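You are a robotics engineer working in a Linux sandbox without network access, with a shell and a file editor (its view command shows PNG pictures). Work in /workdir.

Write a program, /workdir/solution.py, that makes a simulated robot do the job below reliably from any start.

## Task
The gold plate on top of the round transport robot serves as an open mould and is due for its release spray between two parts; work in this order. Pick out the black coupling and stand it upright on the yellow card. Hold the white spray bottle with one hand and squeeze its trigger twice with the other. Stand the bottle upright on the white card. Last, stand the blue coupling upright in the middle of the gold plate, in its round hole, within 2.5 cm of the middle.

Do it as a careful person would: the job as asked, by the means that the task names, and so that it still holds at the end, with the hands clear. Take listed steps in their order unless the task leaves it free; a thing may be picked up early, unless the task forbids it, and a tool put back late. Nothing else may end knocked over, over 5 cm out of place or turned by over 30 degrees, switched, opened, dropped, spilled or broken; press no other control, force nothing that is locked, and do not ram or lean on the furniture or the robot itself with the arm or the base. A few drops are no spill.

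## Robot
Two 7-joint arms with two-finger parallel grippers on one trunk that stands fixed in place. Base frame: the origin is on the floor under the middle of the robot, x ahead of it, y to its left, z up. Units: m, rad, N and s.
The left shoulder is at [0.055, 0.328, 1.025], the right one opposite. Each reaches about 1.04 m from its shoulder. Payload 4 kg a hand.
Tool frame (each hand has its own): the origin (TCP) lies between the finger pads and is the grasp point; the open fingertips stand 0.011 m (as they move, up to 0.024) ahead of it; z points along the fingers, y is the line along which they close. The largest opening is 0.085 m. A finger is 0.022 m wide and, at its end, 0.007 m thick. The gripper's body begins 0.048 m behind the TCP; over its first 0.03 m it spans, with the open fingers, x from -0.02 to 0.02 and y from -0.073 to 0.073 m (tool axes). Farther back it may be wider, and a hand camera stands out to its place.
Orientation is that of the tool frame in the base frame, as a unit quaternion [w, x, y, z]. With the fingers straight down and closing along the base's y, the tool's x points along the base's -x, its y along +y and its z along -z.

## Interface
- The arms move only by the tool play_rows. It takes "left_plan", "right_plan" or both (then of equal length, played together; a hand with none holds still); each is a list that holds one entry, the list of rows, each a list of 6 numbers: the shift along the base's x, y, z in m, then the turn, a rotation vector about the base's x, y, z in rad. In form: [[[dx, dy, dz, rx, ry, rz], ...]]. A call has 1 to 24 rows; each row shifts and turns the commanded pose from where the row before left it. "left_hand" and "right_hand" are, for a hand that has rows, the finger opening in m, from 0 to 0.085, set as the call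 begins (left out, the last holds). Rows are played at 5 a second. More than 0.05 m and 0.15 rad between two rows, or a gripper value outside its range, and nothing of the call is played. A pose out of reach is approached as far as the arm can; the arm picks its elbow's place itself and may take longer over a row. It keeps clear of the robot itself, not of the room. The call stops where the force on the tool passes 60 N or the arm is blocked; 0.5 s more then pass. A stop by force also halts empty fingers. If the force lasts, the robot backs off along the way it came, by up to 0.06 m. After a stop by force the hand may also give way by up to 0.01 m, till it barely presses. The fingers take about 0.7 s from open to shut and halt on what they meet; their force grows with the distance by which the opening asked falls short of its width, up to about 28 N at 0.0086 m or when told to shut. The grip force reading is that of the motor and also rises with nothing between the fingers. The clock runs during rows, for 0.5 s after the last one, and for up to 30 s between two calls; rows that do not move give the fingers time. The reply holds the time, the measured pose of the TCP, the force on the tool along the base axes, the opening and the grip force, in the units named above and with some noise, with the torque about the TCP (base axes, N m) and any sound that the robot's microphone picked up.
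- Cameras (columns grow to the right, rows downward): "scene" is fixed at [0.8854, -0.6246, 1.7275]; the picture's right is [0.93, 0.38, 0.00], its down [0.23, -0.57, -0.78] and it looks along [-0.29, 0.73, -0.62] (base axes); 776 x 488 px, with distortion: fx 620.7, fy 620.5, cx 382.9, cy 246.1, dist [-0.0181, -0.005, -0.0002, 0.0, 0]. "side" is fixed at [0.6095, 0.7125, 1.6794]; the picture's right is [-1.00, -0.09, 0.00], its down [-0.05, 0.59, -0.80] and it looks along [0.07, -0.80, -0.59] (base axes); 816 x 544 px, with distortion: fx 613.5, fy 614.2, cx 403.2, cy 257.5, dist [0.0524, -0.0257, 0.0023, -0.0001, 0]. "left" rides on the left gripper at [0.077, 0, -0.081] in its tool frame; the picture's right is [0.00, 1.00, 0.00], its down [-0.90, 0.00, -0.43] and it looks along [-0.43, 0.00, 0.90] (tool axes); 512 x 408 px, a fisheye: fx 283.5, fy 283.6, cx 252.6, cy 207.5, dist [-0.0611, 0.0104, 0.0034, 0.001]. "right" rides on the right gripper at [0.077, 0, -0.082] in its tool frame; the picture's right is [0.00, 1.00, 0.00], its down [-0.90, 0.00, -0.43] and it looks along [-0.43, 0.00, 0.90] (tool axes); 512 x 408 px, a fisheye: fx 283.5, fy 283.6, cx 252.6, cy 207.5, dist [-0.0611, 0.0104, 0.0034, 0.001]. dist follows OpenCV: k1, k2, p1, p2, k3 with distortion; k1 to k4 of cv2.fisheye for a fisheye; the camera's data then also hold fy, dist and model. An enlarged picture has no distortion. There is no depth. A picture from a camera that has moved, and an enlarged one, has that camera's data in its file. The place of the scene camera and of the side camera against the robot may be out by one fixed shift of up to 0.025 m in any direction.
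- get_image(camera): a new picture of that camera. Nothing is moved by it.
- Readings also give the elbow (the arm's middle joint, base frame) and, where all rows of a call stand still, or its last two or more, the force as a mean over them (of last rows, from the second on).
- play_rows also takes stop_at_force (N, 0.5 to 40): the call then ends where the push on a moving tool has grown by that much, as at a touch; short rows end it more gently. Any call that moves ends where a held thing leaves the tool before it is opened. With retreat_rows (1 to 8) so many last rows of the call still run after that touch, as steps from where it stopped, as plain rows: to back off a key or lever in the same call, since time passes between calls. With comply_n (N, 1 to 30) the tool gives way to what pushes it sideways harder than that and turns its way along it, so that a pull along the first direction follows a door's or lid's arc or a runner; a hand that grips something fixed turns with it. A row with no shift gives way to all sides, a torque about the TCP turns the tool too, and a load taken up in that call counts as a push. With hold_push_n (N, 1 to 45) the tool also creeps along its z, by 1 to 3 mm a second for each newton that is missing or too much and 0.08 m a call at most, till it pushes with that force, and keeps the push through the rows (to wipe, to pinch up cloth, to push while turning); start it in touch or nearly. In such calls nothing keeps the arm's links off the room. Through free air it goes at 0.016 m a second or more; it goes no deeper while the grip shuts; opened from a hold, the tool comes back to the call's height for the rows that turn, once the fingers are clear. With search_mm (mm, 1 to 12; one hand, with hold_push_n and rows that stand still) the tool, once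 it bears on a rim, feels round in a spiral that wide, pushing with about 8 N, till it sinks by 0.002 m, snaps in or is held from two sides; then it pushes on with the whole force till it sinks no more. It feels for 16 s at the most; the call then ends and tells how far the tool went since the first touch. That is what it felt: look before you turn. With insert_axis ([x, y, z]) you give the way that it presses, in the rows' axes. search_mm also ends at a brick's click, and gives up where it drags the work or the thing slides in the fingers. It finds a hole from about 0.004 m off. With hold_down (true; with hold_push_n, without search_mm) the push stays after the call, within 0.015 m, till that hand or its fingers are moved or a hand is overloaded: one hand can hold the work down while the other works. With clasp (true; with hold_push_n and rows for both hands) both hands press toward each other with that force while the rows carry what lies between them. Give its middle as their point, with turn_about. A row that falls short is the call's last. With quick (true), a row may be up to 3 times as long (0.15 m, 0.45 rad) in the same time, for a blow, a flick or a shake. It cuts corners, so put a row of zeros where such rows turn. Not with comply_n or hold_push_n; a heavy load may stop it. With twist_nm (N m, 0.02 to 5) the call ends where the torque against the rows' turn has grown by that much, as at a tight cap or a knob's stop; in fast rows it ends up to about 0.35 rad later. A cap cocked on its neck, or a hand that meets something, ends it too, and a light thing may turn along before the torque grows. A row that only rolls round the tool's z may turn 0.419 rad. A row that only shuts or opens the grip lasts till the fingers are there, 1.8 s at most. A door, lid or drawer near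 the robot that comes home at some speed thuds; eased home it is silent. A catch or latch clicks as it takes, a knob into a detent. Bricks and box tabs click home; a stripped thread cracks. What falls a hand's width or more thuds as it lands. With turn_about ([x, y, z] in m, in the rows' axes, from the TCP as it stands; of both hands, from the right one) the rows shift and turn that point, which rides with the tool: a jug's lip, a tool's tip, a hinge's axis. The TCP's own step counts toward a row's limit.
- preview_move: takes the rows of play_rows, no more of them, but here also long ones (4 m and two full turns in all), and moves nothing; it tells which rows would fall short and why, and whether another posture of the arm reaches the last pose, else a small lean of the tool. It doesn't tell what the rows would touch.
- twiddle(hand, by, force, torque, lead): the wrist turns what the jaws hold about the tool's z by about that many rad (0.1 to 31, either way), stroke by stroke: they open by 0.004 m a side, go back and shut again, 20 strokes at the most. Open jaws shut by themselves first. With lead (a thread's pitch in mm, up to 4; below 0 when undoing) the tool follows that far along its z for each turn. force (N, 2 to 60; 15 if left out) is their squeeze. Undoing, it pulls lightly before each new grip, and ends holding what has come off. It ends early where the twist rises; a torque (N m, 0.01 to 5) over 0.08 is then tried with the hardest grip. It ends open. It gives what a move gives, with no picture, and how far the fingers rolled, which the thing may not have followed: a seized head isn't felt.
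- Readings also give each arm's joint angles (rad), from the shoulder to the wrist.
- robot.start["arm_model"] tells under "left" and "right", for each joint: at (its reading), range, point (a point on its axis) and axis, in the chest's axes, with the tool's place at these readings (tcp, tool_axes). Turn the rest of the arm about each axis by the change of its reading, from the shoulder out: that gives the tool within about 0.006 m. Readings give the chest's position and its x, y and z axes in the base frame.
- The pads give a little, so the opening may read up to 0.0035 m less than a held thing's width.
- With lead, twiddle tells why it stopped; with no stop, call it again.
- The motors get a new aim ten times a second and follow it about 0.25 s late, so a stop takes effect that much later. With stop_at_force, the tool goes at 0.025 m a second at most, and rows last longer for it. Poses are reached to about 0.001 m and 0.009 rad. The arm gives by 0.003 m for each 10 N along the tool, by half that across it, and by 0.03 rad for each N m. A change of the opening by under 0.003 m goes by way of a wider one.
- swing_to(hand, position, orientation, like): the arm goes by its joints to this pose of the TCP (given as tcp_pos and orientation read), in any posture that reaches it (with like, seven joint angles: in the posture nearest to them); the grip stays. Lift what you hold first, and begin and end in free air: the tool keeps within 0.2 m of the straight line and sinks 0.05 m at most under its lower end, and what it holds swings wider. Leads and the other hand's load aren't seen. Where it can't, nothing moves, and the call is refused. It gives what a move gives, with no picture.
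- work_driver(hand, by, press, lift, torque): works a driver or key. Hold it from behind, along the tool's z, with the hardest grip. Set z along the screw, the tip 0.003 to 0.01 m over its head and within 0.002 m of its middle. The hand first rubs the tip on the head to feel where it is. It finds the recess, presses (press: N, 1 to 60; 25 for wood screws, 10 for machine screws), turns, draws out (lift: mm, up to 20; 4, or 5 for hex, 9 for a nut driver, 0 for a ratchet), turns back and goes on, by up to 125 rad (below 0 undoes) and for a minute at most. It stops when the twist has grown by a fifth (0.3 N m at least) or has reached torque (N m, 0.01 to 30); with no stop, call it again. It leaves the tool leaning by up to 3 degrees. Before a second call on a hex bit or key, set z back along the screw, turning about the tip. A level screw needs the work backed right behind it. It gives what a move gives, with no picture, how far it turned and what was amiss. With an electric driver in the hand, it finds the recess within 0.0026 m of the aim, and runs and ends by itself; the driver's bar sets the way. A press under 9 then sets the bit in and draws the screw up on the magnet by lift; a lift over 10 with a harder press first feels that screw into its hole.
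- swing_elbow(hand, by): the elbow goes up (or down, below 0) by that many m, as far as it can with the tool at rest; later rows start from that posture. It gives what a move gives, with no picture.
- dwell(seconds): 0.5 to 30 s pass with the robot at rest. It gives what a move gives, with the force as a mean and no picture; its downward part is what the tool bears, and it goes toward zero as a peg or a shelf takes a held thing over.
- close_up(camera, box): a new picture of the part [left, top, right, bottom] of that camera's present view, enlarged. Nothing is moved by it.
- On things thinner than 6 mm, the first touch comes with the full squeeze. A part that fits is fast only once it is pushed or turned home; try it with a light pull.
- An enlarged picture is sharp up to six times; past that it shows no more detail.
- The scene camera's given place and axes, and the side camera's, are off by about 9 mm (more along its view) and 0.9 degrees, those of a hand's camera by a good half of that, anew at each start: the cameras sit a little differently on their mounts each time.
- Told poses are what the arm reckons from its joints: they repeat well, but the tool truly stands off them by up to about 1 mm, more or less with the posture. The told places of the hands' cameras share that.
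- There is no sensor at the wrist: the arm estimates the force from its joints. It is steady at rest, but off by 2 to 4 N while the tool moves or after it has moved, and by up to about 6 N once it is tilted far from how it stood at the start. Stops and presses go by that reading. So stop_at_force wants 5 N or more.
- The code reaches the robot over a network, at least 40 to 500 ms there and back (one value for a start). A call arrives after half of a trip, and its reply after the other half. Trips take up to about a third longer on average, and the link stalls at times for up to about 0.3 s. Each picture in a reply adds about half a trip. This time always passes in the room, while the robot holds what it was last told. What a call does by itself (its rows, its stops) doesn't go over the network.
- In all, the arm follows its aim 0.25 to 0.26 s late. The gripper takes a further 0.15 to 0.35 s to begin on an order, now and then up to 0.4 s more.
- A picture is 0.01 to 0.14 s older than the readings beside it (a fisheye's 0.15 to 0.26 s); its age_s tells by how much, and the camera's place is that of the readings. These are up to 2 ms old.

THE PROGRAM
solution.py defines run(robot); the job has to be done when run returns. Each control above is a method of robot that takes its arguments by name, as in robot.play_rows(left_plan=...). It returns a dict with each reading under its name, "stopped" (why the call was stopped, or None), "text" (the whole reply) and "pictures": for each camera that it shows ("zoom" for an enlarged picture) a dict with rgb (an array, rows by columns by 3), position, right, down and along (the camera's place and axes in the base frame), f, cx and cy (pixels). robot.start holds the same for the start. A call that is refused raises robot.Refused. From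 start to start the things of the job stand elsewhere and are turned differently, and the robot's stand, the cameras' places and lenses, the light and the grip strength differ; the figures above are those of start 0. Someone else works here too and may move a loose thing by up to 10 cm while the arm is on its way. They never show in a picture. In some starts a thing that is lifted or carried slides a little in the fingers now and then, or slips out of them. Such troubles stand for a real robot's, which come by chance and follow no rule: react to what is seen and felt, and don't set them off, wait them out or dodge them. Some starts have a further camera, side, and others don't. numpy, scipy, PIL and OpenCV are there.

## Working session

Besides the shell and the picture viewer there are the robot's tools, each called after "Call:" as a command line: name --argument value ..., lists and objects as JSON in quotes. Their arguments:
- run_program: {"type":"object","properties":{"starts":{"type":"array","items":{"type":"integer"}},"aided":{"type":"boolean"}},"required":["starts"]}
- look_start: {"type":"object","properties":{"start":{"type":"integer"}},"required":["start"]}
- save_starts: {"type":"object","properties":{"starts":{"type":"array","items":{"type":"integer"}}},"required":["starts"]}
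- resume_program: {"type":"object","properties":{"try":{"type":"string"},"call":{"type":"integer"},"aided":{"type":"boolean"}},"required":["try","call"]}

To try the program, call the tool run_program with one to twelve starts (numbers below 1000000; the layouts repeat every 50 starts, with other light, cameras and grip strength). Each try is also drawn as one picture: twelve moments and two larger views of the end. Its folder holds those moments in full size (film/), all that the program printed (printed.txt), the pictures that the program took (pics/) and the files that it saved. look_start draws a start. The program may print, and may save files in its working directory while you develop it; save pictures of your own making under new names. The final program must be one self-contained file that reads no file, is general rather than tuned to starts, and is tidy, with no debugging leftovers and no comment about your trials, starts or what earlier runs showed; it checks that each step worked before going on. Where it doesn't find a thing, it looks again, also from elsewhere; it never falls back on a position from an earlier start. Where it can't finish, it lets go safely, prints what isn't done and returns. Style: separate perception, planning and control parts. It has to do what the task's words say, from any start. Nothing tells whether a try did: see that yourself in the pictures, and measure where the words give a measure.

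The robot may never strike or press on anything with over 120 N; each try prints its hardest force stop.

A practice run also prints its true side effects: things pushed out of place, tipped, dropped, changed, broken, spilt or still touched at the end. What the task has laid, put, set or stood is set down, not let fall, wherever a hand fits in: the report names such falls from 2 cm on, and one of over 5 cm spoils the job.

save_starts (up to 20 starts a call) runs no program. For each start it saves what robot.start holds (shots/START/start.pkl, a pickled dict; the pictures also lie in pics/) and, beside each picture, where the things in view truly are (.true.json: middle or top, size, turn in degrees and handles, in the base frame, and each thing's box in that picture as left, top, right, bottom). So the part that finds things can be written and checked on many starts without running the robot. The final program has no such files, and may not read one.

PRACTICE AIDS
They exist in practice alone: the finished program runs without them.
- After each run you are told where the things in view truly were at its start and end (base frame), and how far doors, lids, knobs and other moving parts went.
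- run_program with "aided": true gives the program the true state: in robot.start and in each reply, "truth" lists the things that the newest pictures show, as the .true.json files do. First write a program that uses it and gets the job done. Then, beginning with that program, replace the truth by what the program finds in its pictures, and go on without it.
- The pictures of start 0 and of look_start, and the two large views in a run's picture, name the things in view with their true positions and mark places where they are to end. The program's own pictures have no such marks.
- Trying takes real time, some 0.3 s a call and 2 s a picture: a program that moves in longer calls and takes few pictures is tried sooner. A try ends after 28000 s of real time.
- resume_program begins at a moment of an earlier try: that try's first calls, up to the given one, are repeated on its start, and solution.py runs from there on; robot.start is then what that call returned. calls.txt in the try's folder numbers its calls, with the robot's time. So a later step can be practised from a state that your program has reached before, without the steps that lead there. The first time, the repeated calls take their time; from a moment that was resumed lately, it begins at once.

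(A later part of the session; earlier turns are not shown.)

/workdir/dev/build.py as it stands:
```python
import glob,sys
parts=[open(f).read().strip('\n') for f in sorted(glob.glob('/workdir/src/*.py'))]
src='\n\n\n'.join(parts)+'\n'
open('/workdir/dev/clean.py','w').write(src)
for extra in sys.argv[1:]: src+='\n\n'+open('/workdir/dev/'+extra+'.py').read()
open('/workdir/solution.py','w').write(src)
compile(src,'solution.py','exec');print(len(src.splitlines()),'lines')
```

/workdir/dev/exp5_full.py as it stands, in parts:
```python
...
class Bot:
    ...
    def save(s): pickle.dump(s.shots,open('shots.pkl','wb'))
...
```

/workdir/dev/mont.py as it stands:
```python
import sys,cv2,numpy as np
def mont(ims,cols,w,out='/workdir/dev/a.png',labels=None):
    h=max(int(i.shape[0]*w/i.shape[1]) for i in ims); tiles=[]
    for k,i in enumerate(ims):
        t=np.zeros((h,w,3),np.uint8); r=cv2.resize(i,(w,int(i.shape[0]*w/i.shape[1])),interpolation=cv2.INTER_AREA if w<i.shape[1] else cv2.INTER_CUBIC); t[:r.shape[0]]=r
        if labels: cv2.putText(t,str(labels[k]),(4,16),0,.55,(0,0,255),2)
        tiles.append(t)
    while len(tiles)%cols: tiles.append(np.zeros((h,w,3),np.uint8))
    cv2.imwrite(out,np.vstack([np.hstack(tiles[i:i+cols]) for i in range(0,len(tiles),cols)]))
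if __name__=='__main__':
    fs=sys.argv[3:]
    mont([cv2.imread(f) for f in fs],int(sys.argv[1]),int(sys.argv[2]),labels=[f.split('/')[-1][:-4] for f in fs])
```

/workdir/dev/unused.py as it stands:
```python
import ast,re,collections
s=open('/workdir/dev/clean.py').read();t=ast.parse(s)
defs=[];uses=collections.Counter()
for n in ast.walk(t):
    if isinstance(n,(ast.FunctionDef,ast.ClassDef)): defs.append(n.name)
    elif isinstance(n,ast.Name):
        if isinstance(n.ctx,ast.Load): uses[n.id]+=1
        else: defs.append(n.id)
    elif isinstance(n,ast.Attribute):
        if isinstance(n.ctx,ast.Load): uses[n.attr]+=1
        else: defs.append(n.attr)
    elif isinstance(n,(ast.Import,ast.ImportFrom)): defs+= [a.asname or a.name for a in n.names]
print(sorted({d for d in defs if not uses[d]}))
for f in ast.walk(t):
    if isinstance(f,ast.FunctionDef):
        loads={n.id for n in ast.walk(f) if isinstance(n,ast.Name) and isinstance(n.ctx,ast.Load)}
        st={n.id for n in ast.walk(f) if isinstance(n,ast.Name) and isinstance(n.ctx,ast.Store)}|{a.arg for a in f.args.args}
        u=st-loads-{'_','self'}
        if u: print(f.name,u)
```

```bash
cd /workdir && cat dev/pic.py; grep -E "look#|examine|lower" runs/035_start2075/log.txt | tr -s ' ' | cut -c1-110 | sed -n 1,22p; grep -E "look#|examine|lower" runs/035_start2178/log.txt | tr -s ' ' | cut -c1-110 | tail -3
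```

```text
# python3 dev/pic.py RUN cols width n...   (n = picture numbers of the log)
import sys,glob,subprocess
F=sorted(glob.glob(f'/workdir/runs/{sys.argv[1]}/pics/*_zoom.png'),key=lambda f:int(f.split('/')[-1].split('_')[0]))
subprocess.run(['python3','/workdir/dev/mont.py',sys.argv[2],sys.argv[3],*[F[int(n)-1] for n in sys.argv[4:]]])
[ 26.3] look#0 pics[3, 4] 3.7s missing[]
[ 41.2] look#1 pics[5, 6, 7] 1.2s missing[]
[ 41.2] examine black coupling [0.674 0.016 1.048] axis[0. 0. 1.] 1.0s
[ 62.2] look#3 pics[8, 9] 0.7s missing[]
[ 64.5] look#4 pics[10, 11, 12, 13] 2.1s missing[]
[ 64.5] examine black coupling [ 0.684 -0.006 1.066] axis[-0.4 0.88 0.24] 1.8s
[ 75.2] look#6 pics[14, 15, 16] 1.1s missing[]
[ 75.2] examine black coupling [ 0.685 -0. 1.057] axis[-0.45 0.74 0.49] 1.3s
[ 96.9] look#8 pics[17, 18, 19] 0.8s missing[]
[ 96.9] examine black coupling [6.860e-01 1.000e-03 1.057e+00] axis[-0.47 0.74 0.49] 1.8s
[ 122.6] look#10 pics[20, 21, 22] 0.9s missing[]
[ 127.8] lower 2.0 [ 0.53 -0.075 1.102] gap0.0305 f43.1 F[-0.6, 0.7, 1.6] q[ 0.9 0.5 -0. 1.2 0.5 1.2 2.1] stop
[ 136.9] look#11 pics[23, 24, 25, 26] 1.1s missing[]
[ 136.9] examine black coupling [ 0.543 -0.077 1.04 ] axis[0. 0. 1.] 0.8s
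[ 146.2] look#13 pics[27, 28, 29] 0.7s missing[]
[ 146.2] examine black coupling [ 0.543 -0.078 1.04 ] axis[0. 0. 1.] 0.7s
[ 160.4] look#15 pics[30, 31, 32] 0.7s missing[]
[ 165.6] lower 0.8 [0.475 0.092 1.082] gap0.0295 f43.3 F[-0.7, -2.1, 1.3] q[ 0.8 0.2 -0. 1.7 0.3 0.5 -0.5] sto
[ 174.5] look#16 pics[33, 34, 35, 36] 0.8s missing[]
[ 174.5] examine black coupling [0.475 0.092 1.04 ] axis[0. 0. 1.] 0.7s
[ 192.8] look#18 pics[37, 38, 39] 0.6s missing[]
[ 213.2] look#19 pics[40, 41, 42] 0.9s missing[]
[ 410.9] lower 0.3 [0.798 0.21 1.1 ] gap0.0292 f38.5 F[0.1, -0.3, 0.0] q[ 0.3 0.5 0.1 1.4 0.7 0.4 -0.9] stop:s
[ 421.3] look#42 pics[96, 97, 98, 99] 0.8s missing[]
[ 421.3] examine blue coupling [0.798 0.211 1.048] axis[0. 0. 1.] 0.6s
```

```bash
cd /workdir && python3 dev/pic.py 035_start2075 4 300 15 28 35 36 && cp dev/a.png dev/b.png && python3 dev/pic.py 035_start2178 2 300 98 99 && python3 - <<'EOF'
from PIL import Image
a=Image.open('/workdir/dev/b.png');b=Image.open('/workdir/dev/a.png')
c=Image.new('RGB',(max(a.width,b.width),a.height+b.height));c.paste(a,(0,0));c.paste(b,(0,a.height));c.save('/workdir/dev/a.png');print(c.size)
EOF
```

```text
(1200, 600)
```

View /workdir/dev/a.png

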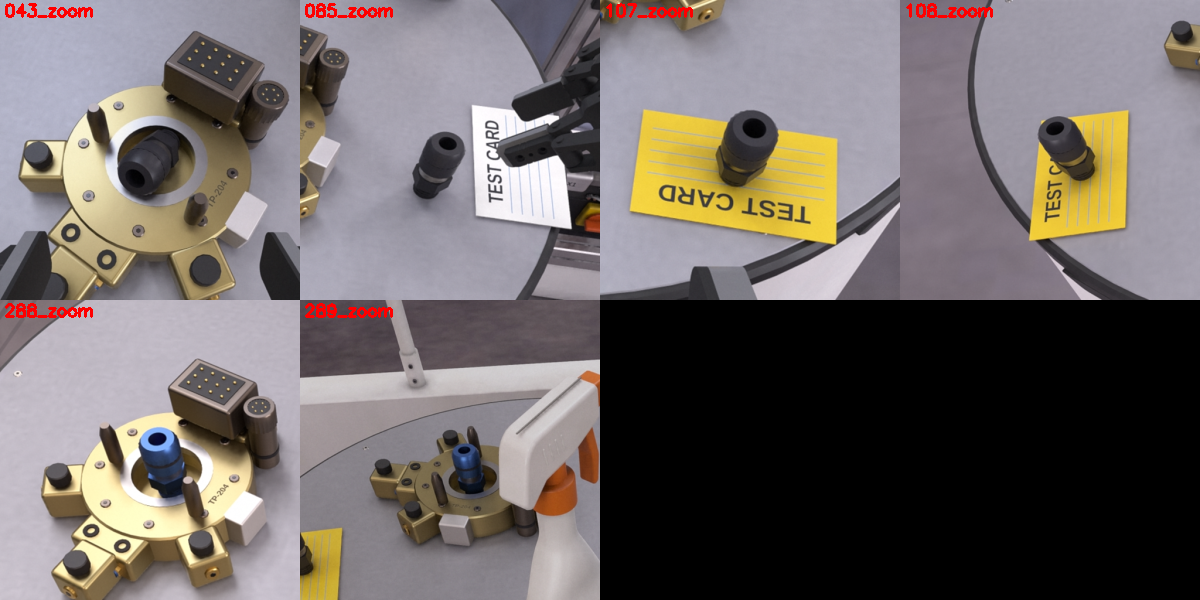

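```bash
cd /workdir && python3 dev/build.py && cmp solution.py dev/clean.py && python3 dev/unused.py && grep -nE "print\(|open\(|truth|pickle|start [0-9]|trial|earlier run|TODO|debug" solution.py; grep -n "#" solution.py | grep -v "====" | cut -c1-130; awk 'length>108' solution.py | wc -l; sed -n 1,10p solution.py
```

```text
2045 lines
['_', '__doc__', '__init__', 'run']
531:        def misfit(trial):
532:            off = ((pixels(points, trial) - found) * normal).sum(axis=1) * sharp
533:            return np.r_[off / 0.4, trial[:3] / 0.005, trial[3:] / 0.006]
2017:                print(f"Setback: {setback}.")
2045:    print("Not done: " + "; ".join(undone) + "." if undone else "The job is done.")
39:# Geometry
123:# Models: the shapes of the things, of the transport robot's top and of the gripper
372:# Models: the arms
476:# Perception: models are matched to the colours in enlarged pictures of the hand cameras
976:            # A card in shadow looks like the top, so only a clear sight of it counts.
1040:# Planning: holds, stances and routes, each rated by a cost
1254:        # The bottle is tilted about the fingers' length, so that it bears on a pad and can't swing.
1489:# Control
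1618:# The job
1636:    # ---- looking ---------------------------------------------------------------------
1677:    # ---- moving ----------------------------------------------------------------------
1721:    # ---- taking up and setting down --------------------------------------------------
1889:    # ---- the steps -------------------------------------------------------------------
1989:    # ---- the whole -------------------------------------------------------------------
0
"""Change the part in an open mould, with release spray in between.

The black coupling goes from the gold plate to the yellow card. One hand then aims the spray
bottle at the plate while the other squeezes its trigger twice, the bottle goes to the white
card, and the blue coupling goes into the plate's hole.

Parts: geometry, models, perception, planning, control, job.
Poses are 4 x 4 matrices in the base frame; lengths are in m unless marked as mm.
"""
from collections import namedtuple
```

```bash
cd /workdir && sed -i 's/\btrial\b/guess/g' src/30_perception.py && python3 dev/build.py && cmp solution.py dev/clean.py && grep -c guess solution.py && md5sum solution.py
```

```text
2045 lines
3
3f3ee06206703aca3a46611b18cfe9a5  solution.py
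```

Call:
run_program --starts '[40,41,42,43,44,45,46,47,48,49]'

```text
start 40: the program ran to its end; ended at 312 s after 189 calls; force stops 0; side effects: none; picture: runs/036_start40/film.png
truly, at the start (base frame, m): black coupling middle [0.781, 0.193, 1.075], turned -45.0 degrees; index card middle [0.556, 0.11, 1.041], turned -41.0 degrees; spray bottle middle [0.742, -0.195, 1.175], turned -125.0 degrees; spray bottle trigger middle [0.763, -0.164, 1.265], turned to -0.0 degrees (shut 0.0, open 20.0); index card middle [0.528, -0.035, 1.041], turned -50.0 degrees; blue coupling middle [0.691, 0.38, 1.067], turned 51.0 degrees; large tool plate middle [0.777, 0.202, 1.07], turned -65.0 degrees
truly, at the end (base frame, m): black coupling middle [0.554, 0.112, 1.07], turned -45.0 degrees; index card middle [0.556, 0.11, 1.041], turned -41.0 degrees; spray bottle middle [0.53, -0.039, 1.177], turned 149.0 degrees; spray bottle trigger middle [0.562, -0.057, 1.267], turned to -0.0 degrees (shut 0.0, open 20.0); index card middle [0.528, -0.035, 1.041], turned -50.0 degrees; blue coupling middle [0.782, 0.193, 1.075], turned 77.0 degrees; large tool plate middle [0.777, 0.202, 1.07], turned -65.0 degrees
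truly, parts that move: spray bottle trigger turns from 0 (shut) to 20 (open) degrees: -0 at the start, -0 to 20 on the way, -0 at the end; transport robot stop button slides from 0 (shut) to 8 (open) mm: 0 at the start, 0 to 0 on the way, 0 at the end; transport robot power switch turns from 0 (shut) to 90 (open) degrees: 90 at the start, 90 to 90 on the way, 90 at the end
The job is done.

start 41: the program ran to its end; ended at 403 s after 225 calls; force stops 0; side effects: none; picture: runs/036_start41/film.png
truly, at the start (base frame, m): black coupling middle [0.643, 0.126, 1.075], turned -45.0 degrees; index card middle [0.443, 0.203, 1.041], turned 45.0 degrees; spray bottle middle [0.747, -0.179, 1.175], turned -60.0 degrees; spray bottle trigger middle [0.729, -0.147, 1.265], turned to -0.0 degrees (shut 0.0, open 20.0); index card middle [0.533, -0.093, 1.041], turned 142.0 degrees; blue coupling middle [0.759, 0.265, 1.067], turned -171.0 degrees; large tool plate middle [0.639, 0.134, 1.07], turned -65.0 degrees
truly, at the end (base frame, m): black coupling middle [0.444, 0.206, 1.07], turned -60.0 degrees; index card middle [0.443, 0.203, 1.041], turned 45.0 degrees; spray bottle middle [0.535, -0.098, 1.177], turned 140.0 degrees; spray bottle trigger middle [0.563, -0.121, 1.267], turned to -0.0 degrees (shut 0.0, open 20.0); index card middle [0.533, -0.093, 1.041], turned 141.0 degrees; blue coupling middle [0.646, 0.127, 1.075], turned -136.0 degrees; large tool plate middle [0.639, 0.134, 1.07], turned -65.0 degrees
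truly, parts that move: spray bottle trigger turns from 0 (shut) to 20 (open) degrees: -0 at the start, -0 to 18.1 on the way, -0 at the end; load booking button slides from 0 (shut) to 4 (open) mm: -0 at the start, -0 to -0 on the way, -0 at the end; transport robot stop button slides from 0 (shut) to 8 (open) mm: 0 at the start, 0 to 0 on the way, 0 at the end; transport robot power switch turns from 0 (shut) to 90 (open) degrees: 90 at the start, 90 to 90 on the way, 90 at the end
The job is done.

start 42: the program ran to its end; ended at 296 s after 146 calls; force stops 0; side effects: none; picture: runs/036_start42/film.png
truly, at the start (base frame, m): black coupling middle [0.63, 0.042, 1.075], turned -45.0 degrees; index card middle [0.43, 0.119, 1.041], turned 45.0 degrees; spray bottle middle [0.712, -0.172, 1.175], turned 91.0 degrees; spray bottle trigger middle [0.712, -0.208, 1.265], turned to -0.0 degrees (shut 0.0, open 20.0); index card middle [0.472, -0.136, 1.041], turned -45.0 degrees; blue coupling middle [0.763, 0.233, 1.067], turned 158.0 degrees; large tool plate middle [0.626, 0.05, 1.07], turned -65.0 degrees
truly, at the end (base frame, m): black coupling middle [0.429, 0.119, 1.07], turned -51.0 degrees; index card middle [0.43, 0.119, 1.041], turned 45.0 degrees; spray bottle middle [0.469, -0.13, 1.177], turned -146.0 degrees; spray bottle trigger middle [0.499, -0.11, 1.267], turned to -0.0 degrees (shut 0.0, open 20.0); index card middle [0.472, -0.136, 1.041], turned -45.0 degrees; blue coupling middle [0.632, 0.042, 1.075], turned -177.0 degrees; large tool plate middle [0.626, 0.05, 1.07], turned -65.0 degrees
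truly, parts that move: spray bottle trigger turns from 0 (shut) to 20 (open) degrees: -0 at the start, -0 to 17.5 on the way, -0 at the end
The job is done.

start 43: the program ran to its end; ended at 354 s after 183 calls; force stops 0; side effects: none; picture: runs/036_start43/film.png
truly, at the start (base frame, m): black coupling middle [0.624, 0.035, 1.075], turned -45.0 degrees; index card middle [0.424, 0.112, 1.041], turned 45.0 degrees; spray bottle middle [0.673, -0.192, 1.175], turned -126.0 degrees; spray bottle trigger middle [0.695, -0.162, 1.265], turned to -0.0 degrees (shut 0.0, open 20.0); index card middle [0.488, -0.12, 1.041], turned -78.0 degrees; blue coupling middle [0.649, 0.345, 1.067], turned 122.0 degrees; large tool plate middle [0.62, 0.044, 1.07], turned -65.0 degrees
truly, at the end (base frame, m): black coupling middle [0.424, 0.113, 1.07], turned -60.0 degrees; index card middle [0.424, 0.112, 1.041], turned 45.0 degrees; spray bottle middle [0.489, -0.126, 1.177], turned -141.0 degrees; spray bottle trigger middle [0.517, -0.103, 1.267], turned to -0.0 degrees (shut 0.0, open 20.0); index card middle [0.488, -0.12, 1.041], turned -78.0 degrees; blue coupling middle [0.624, 0.034, 1.075], turned 146.0 degrees; large tool plate middle [0.62, 0.044, 1.07], turned -65.0 degrees
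truly, parts that move: spray bottle trigger turns from 0 (shut) to 20 (open) degrees: -0 at the start, -0 to 18.3 on the way, -0 at the end; transport robot stop button slides from 0 (shut) to 8 (open) mm: 0 at the start, 0 to 0 on the way, 0 at the end; transport robot power switch turns from 0 (shut) to 90 (open) degrees: 90 at the start, 90 to 90 on the way, 90 at the end
The job is done.

start 44: the program ran to its end; ended at 395 s after 245 calls; force stops 0; side effects: none; picture: runs/036_start44/film.png
truly, at the start (base frame, m): black coupling middle [0.76, 0.013, 1.075], turned -45.0 degrees; index card middle [0.515, -0.062, 1.041], turned -163.0 degrees; spray bottle middle [0.869, -0.151, 1.175], turned 72.0 degrees; spray bottle trigger middle [0.858, -0.186, 1.265], turned to -0.0 degrees (shut 0.0, open 20.0); index card middle [0.763, -0.289, 1.041], turned 34.0 degrees; blue coupling middle [0.613, 0.179, 1.067], turned 151.0 degrees; large tool plate middle [0.756, 0.022, 1.07], turned -65.0 degrees
truly, at the end (base frame, m): black coupling middle [0.515, -0.063, 1.07], turned -39.0 degrees; index card middle [0.515, -0.062, 1.041], turned -163.0 degrees; spray bottle middle [0.769, -0.293, 1.177], turned -168.0 degrees; spray bottle trigger middle [0.805, -0.285, 1.267], turned to -0.0 degrees (shut 0.0, open 20.0); index card middle [0.763, -0.289, 1.041], turned 34.0 degrees; blue coupling middle [0.759, 0.012, 1.075], turned 126.0 degrees; large tool plate middle [0.756, 0.022, 1.07], turned -65.0 degrees
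truly, parts that move: spray bottle trigger turns from 0 (shut) to 20 (open) degrees: -0 at the start, -0 to 20 on the way, -0 at the end; transport robot stop button slides from 0 (shut) to 8 (open) mm: 0 at the start, 0 to 0 on the way, 0 at the end; transport robot power switch turns from 0 (shut) to 90 (open) degrees: 90 at the start, 90 to 90 on the way, 90 at the end; load booking button slides from 0 (shut) to 4 (open) mm: -0 at the start, -0 to -0 on the way, -0 at the end
The job is done.

start 45: the program ran to its end; ended at 310 s after 182 calls; force stops 0; side effects: none; picture: runs/036_start45/film.png
truly, at the start (base frame, m): black coupling middle [0.757, 0.169, 1.075], turned -45.0 degrees; index card middle [0.557, 0.246, 1.041], turned 45.0 degrees; spray bottle middle [0.785, -0.136, 1.175], turned 80.0 degrees; spray bottle trigger middle [0.779, -0.172, 1.265], turned to -0.0 degrees (shut 0.0, open 20.0); index card middle [0.53, -0.019, 1.041], turned -133.0 degrees; blue coupling middle [0.734, 0.404, 1.067], turned 22.0 degrees; large tool plate middle [0.753, 0.178, 1.07], turned -65.0 degrees
truly, at the end (base frame, m): black coupling middle [0.557, 0.247, 1.07], turned -50.0 degrees; index card middle [0.557, 0.246, 1.041], turned 45.0 degrees; spray bottle middle [0.535, -0.024, 1.177], turned -146.0 degrees; spray bottle trigger middle [0.565, -0.003, 1.267], turned to -0.0 degrees (shut 0.0, open 20.0); index card middle [0.53, -0.019, 1.041], turned -133.0 degrees; blue coupling middle [0.758, 0.169, 1.075], turned 48.0 degrees; large tool plate middle [0.753, 0.178, 1.07], turned -65.0 degrees
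truly, parts that move: spray bottle trigger turns from 0 (shut) to 20 (open) degrees: -0 at the start, -0 to 20 on the way, -0 at the end; transport robot stop button slides from 0 (shut) to 8 (open) mm: 0 at the start, 0 to 0 on the way, 0 at the end; load booking button slides from 0 (shut) to 4 (open) mm: -0 at the start, -0 to -0 on the way, -0 at the end; transport robot power switch turns from 0 (shut) to 90 (open) degrees: 90 at the start, 90 to 90 on the way, 90 at the end
The job is done.

start 46: the program ran to its end; ended at 279 s after 151 calls; force stops 0; side effects: none; picture: runs/036_start46/film.png
truly, at the start (base frame, m): black coupling middle [0.716, 0.199, 1.075], turned -45.0 degrees; index card middle [0.401, 0.156, 1.041], turned 141.0 degrees; spray bottle middle [0.684, -0.168, 1.175], turned -163.0 degrees; spray bottle trigger middle [0.719, -0.157, 1.265], turned to -0.0 degrees (shut 0.0, open 20.0); index card middle [0.552, -0.088, 1.041], turned 145.0 degrees; blue coupling middle [0.567, 0.317, 1.067], turned 152.0 degrees; large tool plate middle [0.712, 0.207, 1.07], turned -65.0 degrees
truly, at the end (base frame, m): black coupling middle [0.4, 0.159, 1.07], turned -54.0 degrees; index card middle [0.401, 0.156, 1.041], turned 141.0 degrees; spray bottle middle [0.552, -0.087, 1.177], turned 120.0 degrees; spray bottle trigger middle [0.57, -0.119, 1.267], turned to -0.0 degrees (shut 0.0, open 20.0); index card middle [0.552, -0.088, 1.041], turned 145.0 degrees; blue coupling middle [0.72, 0.199, 1.075], turned 170.0 degrees; large tool plate middle [0.712, 0.207, 1.07], turned -65.0 degrees
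truly, parts that move: spray bottle trigger turns from 0 (shut) to 20 (open) degrees: -0 at the start, -0 to 19.7 on the way, -0 at the end; transport robot stop button slides from 0 (shut) to 8 (open) mm: 0 at the start, 0 to 0 on the way, 0 at the end
The job is done.

start 47: the program ran to its end; ended at 312 s after 204 calls; force stops 0; side effects: none; picture: runs/036_start47/film.png
truly, at the start (base frame, m): black coupling middle [0.765, 0.177, 1.075], turned -45.0 degrees; index card middle [0.468, 0.075, 1.041], turned 136.0 degrees; spray bottle middle [0.783, -0.09, 1.175], turned -164.0 degrees; spray bottle trigger middle [0.818, -0.08, 1.265], turned to -0.0 degrees (shut 0.0, open 20.0); index card middle [0.545, -0.095, 1.041], turned 76.0 degrees; blue coupling middle [0.497, 0.2, 1.067], turned -69.0 degrees; large tool plate middle [0.761, 0.185, 1.07], turned -65.0 degrees
truly, at the end (base frame, m): black coupling middle [0.467, 0.075, 1.07], turned -42.0 degrees; index card middle [0.468, 0.075, 1.041], turned 136.0 degrees; spray bottle middle [0.546, -0.103, 1.177], turned -136.0 degrees; spray bottle trigger middle [0.573, -0.077, 1.267], turned to -0.0 degrees (shut 0.0, open 20.0); index card middle [0.545, -0.095, 1.041], turned 76.0 degrees; blue coupling middle [0.763, 0.176, 1.075], turned -34.0 degrees; large tool plate middle [0.761, 0.185, 1.07], turned -65.0 degrees
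truly, parts that move: spray bottle trigger turns from 0 (shut) to 20 (open) degrees: -0 at the start, -0 to 18.5 on the way, -0 at the end
The job is done.

start 48: the program ran to its end; ended at 330 s after 209 calls; force stops 0; side effects: none; picture: runs/036_start48/film.png
truly, at the start (base frame, m): black coupling middle [0.832, 0.173, 1.075], turned -45.0 degrees; index card middle [0.632, 0.25, 1.041], turned 45.0 degrees; spray bottle middle [0.912, -0.137, 1.175], turned 108.0 degrees; spray bottle trigger middle [0.923, -0.172, 1.265], turned to -0.0 degrees (shut 0.0, open 20.0); index card middle [0.542, -0.028, 1.041], turned -77.0 degrees; blue coupling middle [0.736, 0.332, 1.067], turned 44.0 degrees; large tool plate middle [0.828, 0.182, 1.07], turned -65.0 degrees
truly, at the end (base frame, m): black coupling middle [0.633, 0.253, 1.07], turned -28.0 degrees; index card middle [0.632, 0.25, 1.041], turned 45.0 degrees; spray bottle middle [0.545, -0.031, 1.177], turned -130.0 degrees; spray bottle trigger middle [0.568, -0.003, 1.267], turned to -0.0 degrees (shut 0.0, open 20.0); index card middle [0.542, -0.028, 1.041], turned -77.0 degrees; blue coupling middle [0.831, 0.173, 1.075], turned 79.0 degrees; large tool plate middle [0.828, 0.182, 1.07], turned -65.0 degrees
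truly, parts that move: spray bottle trigger turns from 0 (shut) to 20 (open) degrees: -0 at the start, -0 to 20 on the way, -0 at the end; transport robot stop button slides from 0 (shut) to 8 (open) mm: 0 at the start, 0 to 0 on the way, 0 at the end
Setback: the black coupling slipped out of the fingers.
The job is done.

start 49: the program ran to its end; ended at 273 s after 150 calls; force stops 0; side effects: none; picture: runs/036_start49/film.png
truly, at the start (base frame, m): black coupling middle [0.791, 0.203, 1.075], turned -45.0 degrees; index card middle [0.59, 0.279, 1.041], turned 45.0 degrees; spray bottle middle [0.732, -0.206, 1.175], turned 162.0 degrees; spray bottle trigger middle [0.767, -0.217, 1.265], turned to -0.0 degrees (shut 0.0, open 20.0); index card middle [0.555, 0.002, 1.041], turned 149.0 degrees; blue coupling middle [0.668, 0.335, 1.067], turned 16.0 degrees; large tool plate middle [0.787, 0.212, 1.07], turned -65.0 degrees
truly, at the end (base frame, m): black coupling middle [0.591, 0.28, 1.07], turned -49.0 degrees; index card middle [0.59, 0.279, 1.041], turned 45.0 degrees; spray bottle middle [0.558, 0.004, 1.177], turned 147.0 degrees; spray bottle trigger middle [0.589, -0.016, 1.267], turned to -0.0 degrees (shut 0.0, open 20.0); index card middle [0.555, 0.002, 1.041], turned 149.0 degrees; blue coupling middle [0.795, 0.204, 1.075], turned 63.0 degrees; large tool plate middle [0.787, 0.212, 1.07], turned -65.0 degrees
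truly, parts that move: spray bottle trigger turns from 0 (shut) to 20 (open) degrees: -0 at the start, -0 to 18.7 on the way, -0 at the end; transport robot stop button slides from 0 (shut) to 8 (open) mm: 0 at the start, 0 to 0 on the way, 0 at the end; transport robot power switch turns from 0 (shut) to 90 (open) degrees: 90 at the start, 90 to 90 on the way, 90 at the end
The job is done.
```

```bash
cd /workdir && ls runs/036_start40 && head -c 600 runs/036_start40/calls.txt && echo && grep -c -i click runs/036_start4*/calls.txt; python3 - <<'EOF'
from PIL import Image,ImageDraw
import glob
W,H=380,260
m=Image.new('RGB',(W*4,H*3),'white')
for i in range(10):
    f=sorted(glob.glob(f'/workdir/runs/036_start{40+i}/film/*.png'))[-1]
    im=Image.open(f).convert('RGB');w,h=im.size
    im=im.crop((int(w*.12),int(h*.12),int(w*.88),int(h*.95))).resize((W,H),Image.LANCZOS)
    ImageDraw.Draw(im).text((4,4),str(40+i),fill='red')
    m.paste(im,(W*(i%4),H*(i//4)))
m.save('/workdir/dev/a.png')
EOF
md5sum solution.py
```

```text
calls.txt
film
film.png
pics
printed.txt
solution.py
1 1.2 s play_rows
2 12.4 s swing_to
3 13.8 s play_rows
4 25.4 s swing_to
5 26.6 s dwell
6 26.8 s close_up
7 28.1 s close_up
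8 29.0 s close_up
9 29.4 s close_up
10 33.6 s play_rows
11 38.3 s swing_to
12 39.5 s dwell
13 39.7 s close_up
14 39.9 s close_up
15 40.2 s close_up
16 43.5 s swing_to
17 47.4 s play_rows
18 49.3 s play_rows
19 50.8 s play_rows
20 52.6 s swing_to
21 55.2 s swing_to
22 56.5 s play_rows
23 57.7 s dwell
24 57.9 s close_up
25 58.1 s close_up
26 58.4 s close_up
27 60.0 s play_rows
28 63.0 s play_rows
29 64.5 s play_rows
30 66.5 s play_rows
31 73.3 s swing_to
32 74.4 s dwell
33 
runs/036_start40/calls.txt:0
runs/036_start41/calls.txt:0
runs/036_start42/calls.txt:0
runs/036_start43/calls.txt:0
runs/036_start44/calls.txt:0
runs/036_start45/calls.txt:0
runs/036_start46/calls.txt:0
runs/036_start47/calls.txt:0
runs/036_start48/calls.txt:0
runs/036_start49/calls.txt:0
3f3ee06206703aca3a46611b18cfe9a5  solution.py
```

View /workdir/dev/a.png

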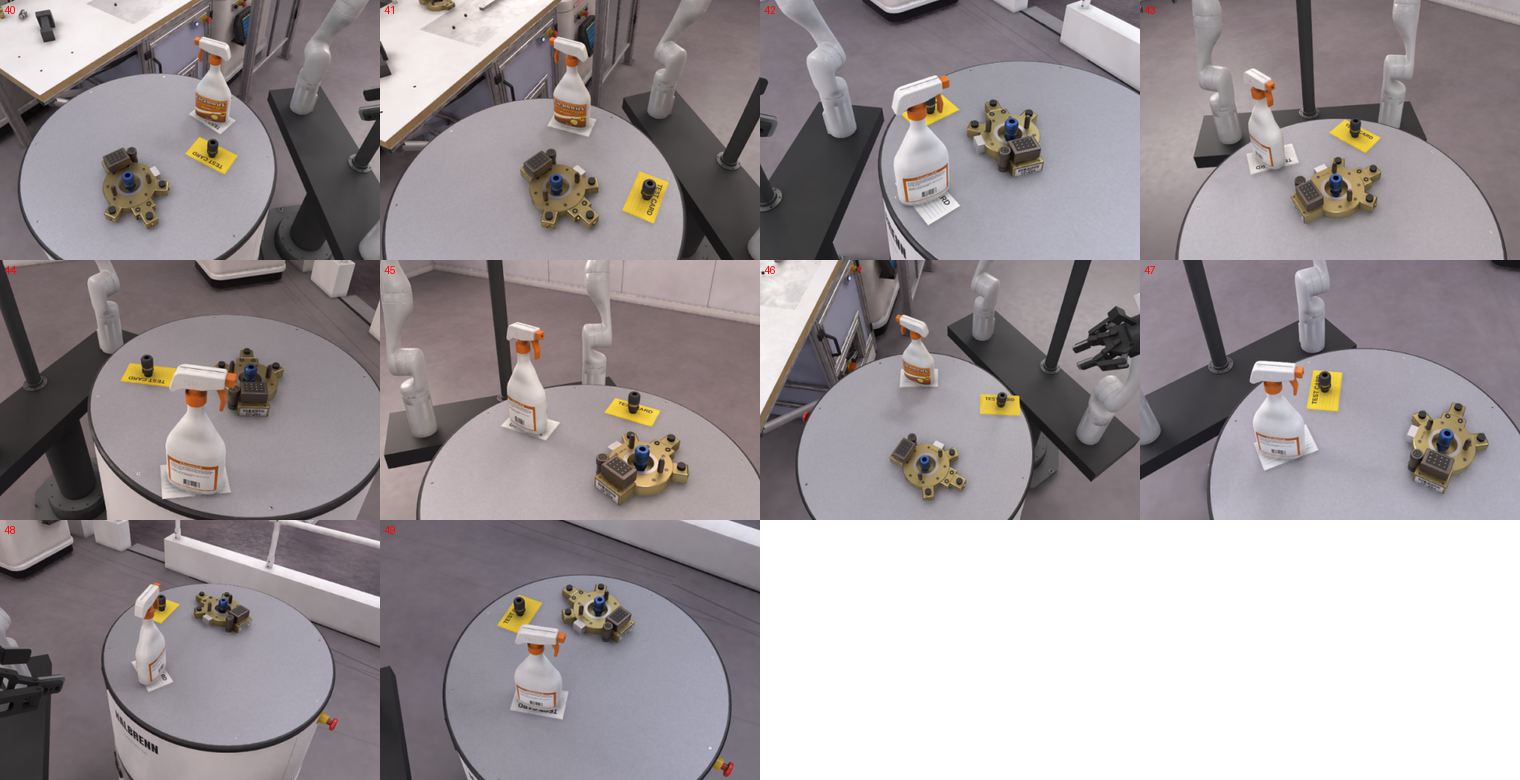

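```bash
cd /workdir && ls runs/036_start40/pics | sed -n 1,4p; python3 - <<'EOF'
from PIL import Image,ImageDraw
import glob,os
S=130;rows=[]
for i in range(10):
    d=f'/workdir/runs/036_start{40+i}'
    calls=[l.split() for l in open(d+'/calls.txt') if l[0].isdigit()]
    F=sorted(glob.glob(d+'/pics/*_zoom.png'),key=lambda f:int(os.path.basename(f).split('_')[0]))
    groups=[];k=0;swings=0;prev=None
    for c in calls:
        if c[3]=='swing_to': swings+=1
        if c[3]=='close_up':
            if prev!='close_up': groups.append((swings,[]))
            groups[-1][1].append(F[k]);k+=1
        prev=c[3]
    by={}
    for s,g in groups:
        if len(g)==2: by.setdefault(s,[]).append(g)
    rows.append(max(by.values(),key=len))
m=Image.new('RGB',(S*max(map(len,rows)),S*10),'white')
for r,row in enumerate(rows):
    for c,g in enumerate(row):
        im=Image.open(g[1]).convert('RGB');w,h=im.size
        im=im.crop((int(w*.15),int(h*.1),int(w*.85),int(h*.8))).resize((S,S),Image.LANCZOS)
        if c==0: ImageDraw.Draw(im).text((3,3),str(40+r),fill='red')
        m.paste(im,(S*c,S*r))
m.save('/workdir/dev/a.png');print([len(r) for r in rows],m.size)
EOF
```

```text
000_left.json
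000_left.png
000_right.json
000_right.png
[9, 9, 7, 7, 6, 8, 8, 5, 11, 8] (1430, 1300)
```

View /workdir/dev/a.png

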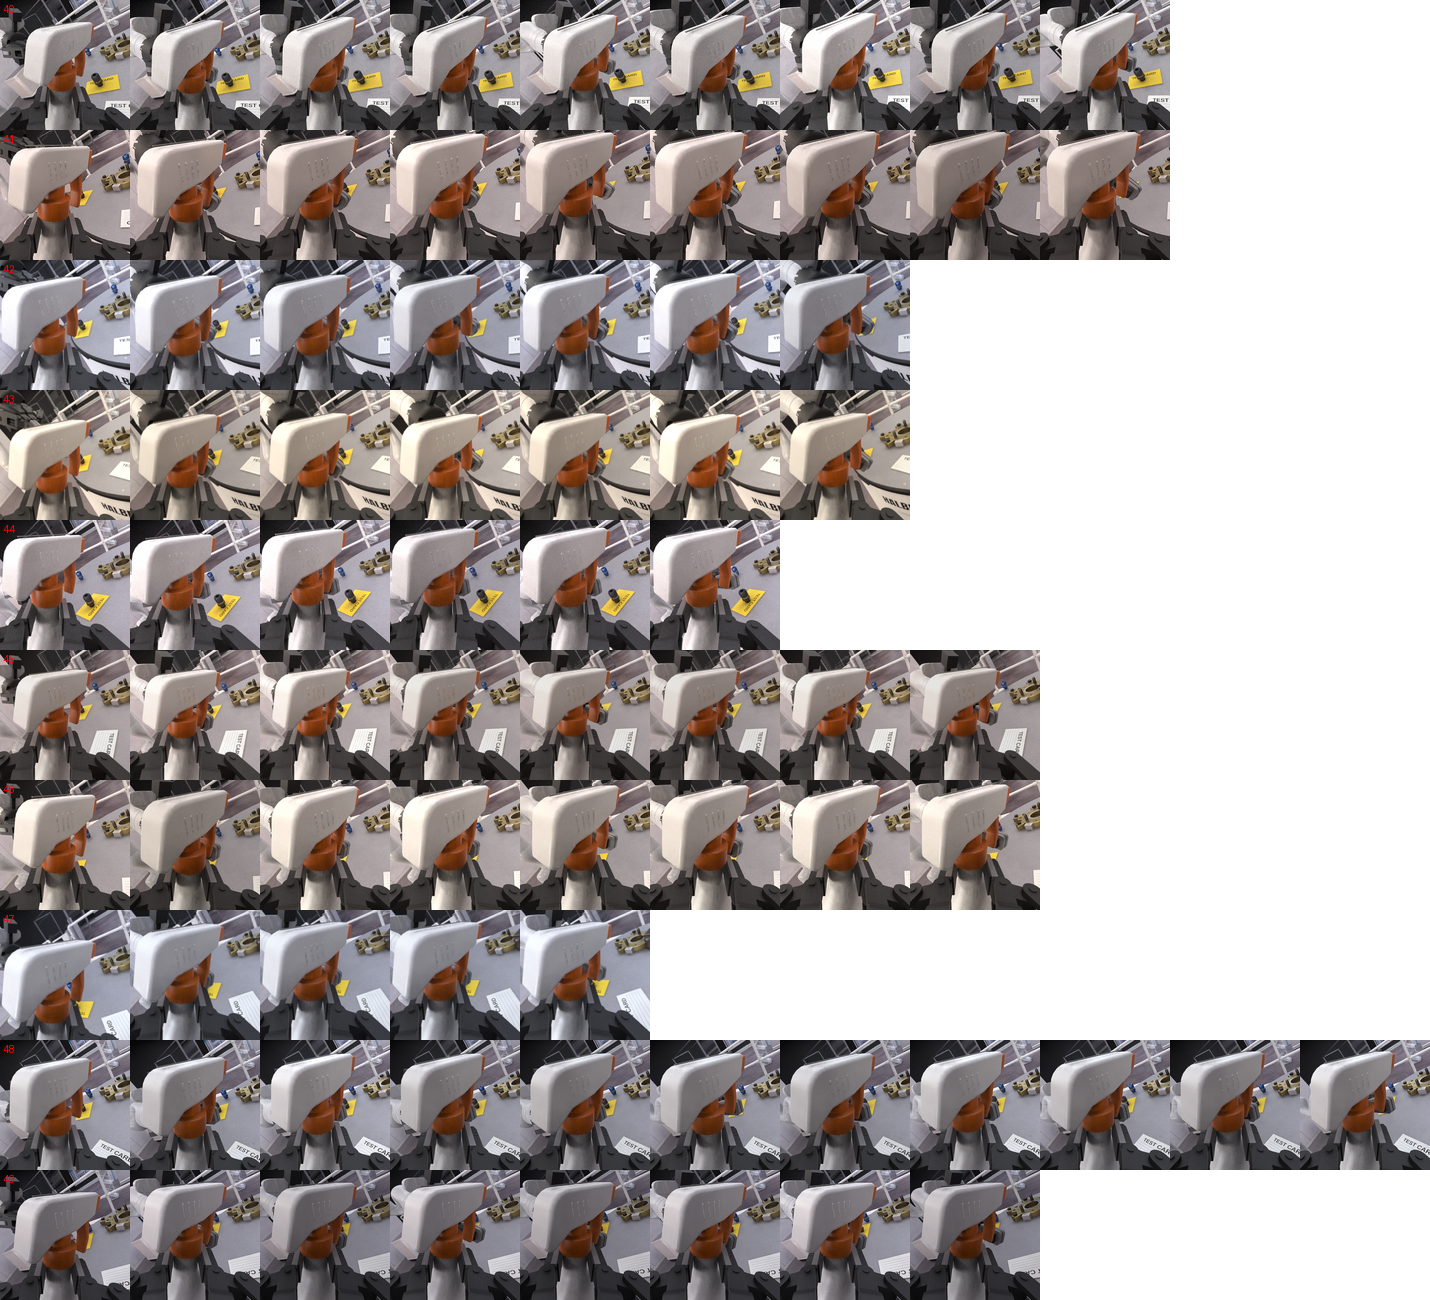

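```bash
cd /workdir && python3 - <<'EOF'
from PIL import Image,ImageDraw
import glob,os
S=170;rows=[]
for s0 in (44,47):
    d=f'/workdir/runs/036_start{s0}'
    calls=[l.split() for l in open(d+'/calls.txt') if l[0].isdigit()]
    F=sorted(glob.glob(d+'/pics/*_zoom.png'),key=lambda f:int(os.path.basename(f).split('_')[0]))
    groups=[];k=0;swings=0;prev=None
    for c in calls:
        if c[3]=='swing_to': swings+=1
        if c[3]=='close_up':
            if prev!='close_up': groups.append((swings,c[1],[]))
            groups[-1][2].append(F[k]);k+=1
        prev=c[3]
    by={}
    for s,t,g in groups:
        if len(g)==2: by.setdefault(s,[]).append((f'{s0} {t}s',g))
    rows+=[v for v in by.values() if len(v)>2]
m=Image.new('RGB',(S*max(map(len,rows)),S*len(rows)),'white')
for r,row in enumerate(rows):
    for c,(t,g) in enumerate(row):
        im=Image.open(g[0]).convert('RGB').resize((S,S),Image.LANCZOS)
        ImageDraw.Draw(im).text((3,3),t,fill='red');m.paste(im,(S*c,S*r))
m.save('/workdir/dev/a.png');print([len(r) for r in rows],m.size)
EOF
```

```text
[6, 6, 5, 5] (1020, 680)
```

View /workdir/dev/a.png

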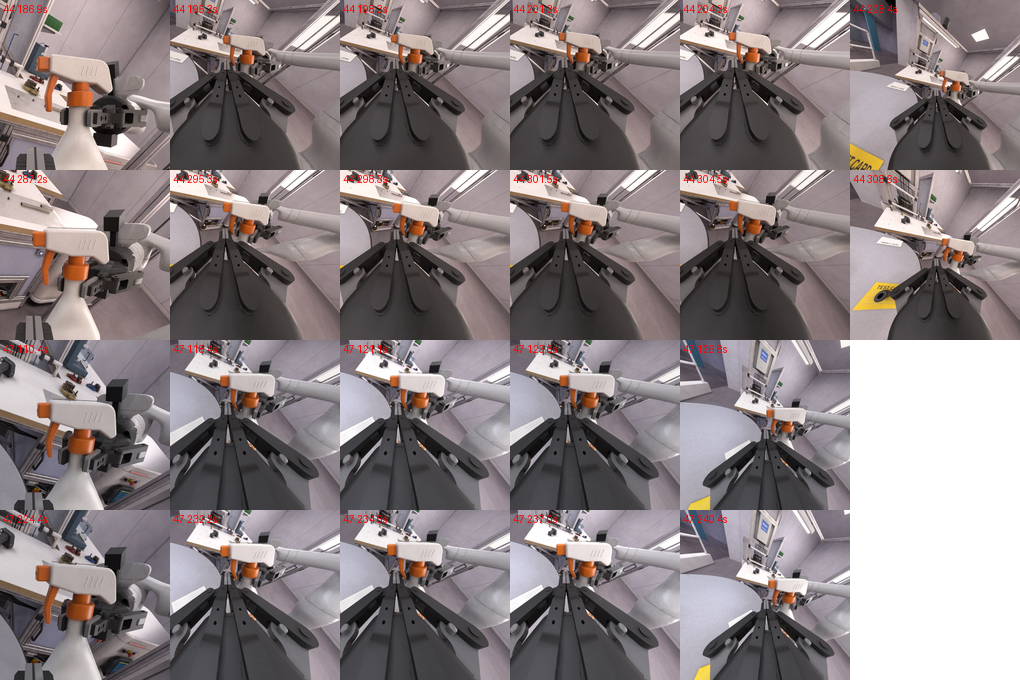

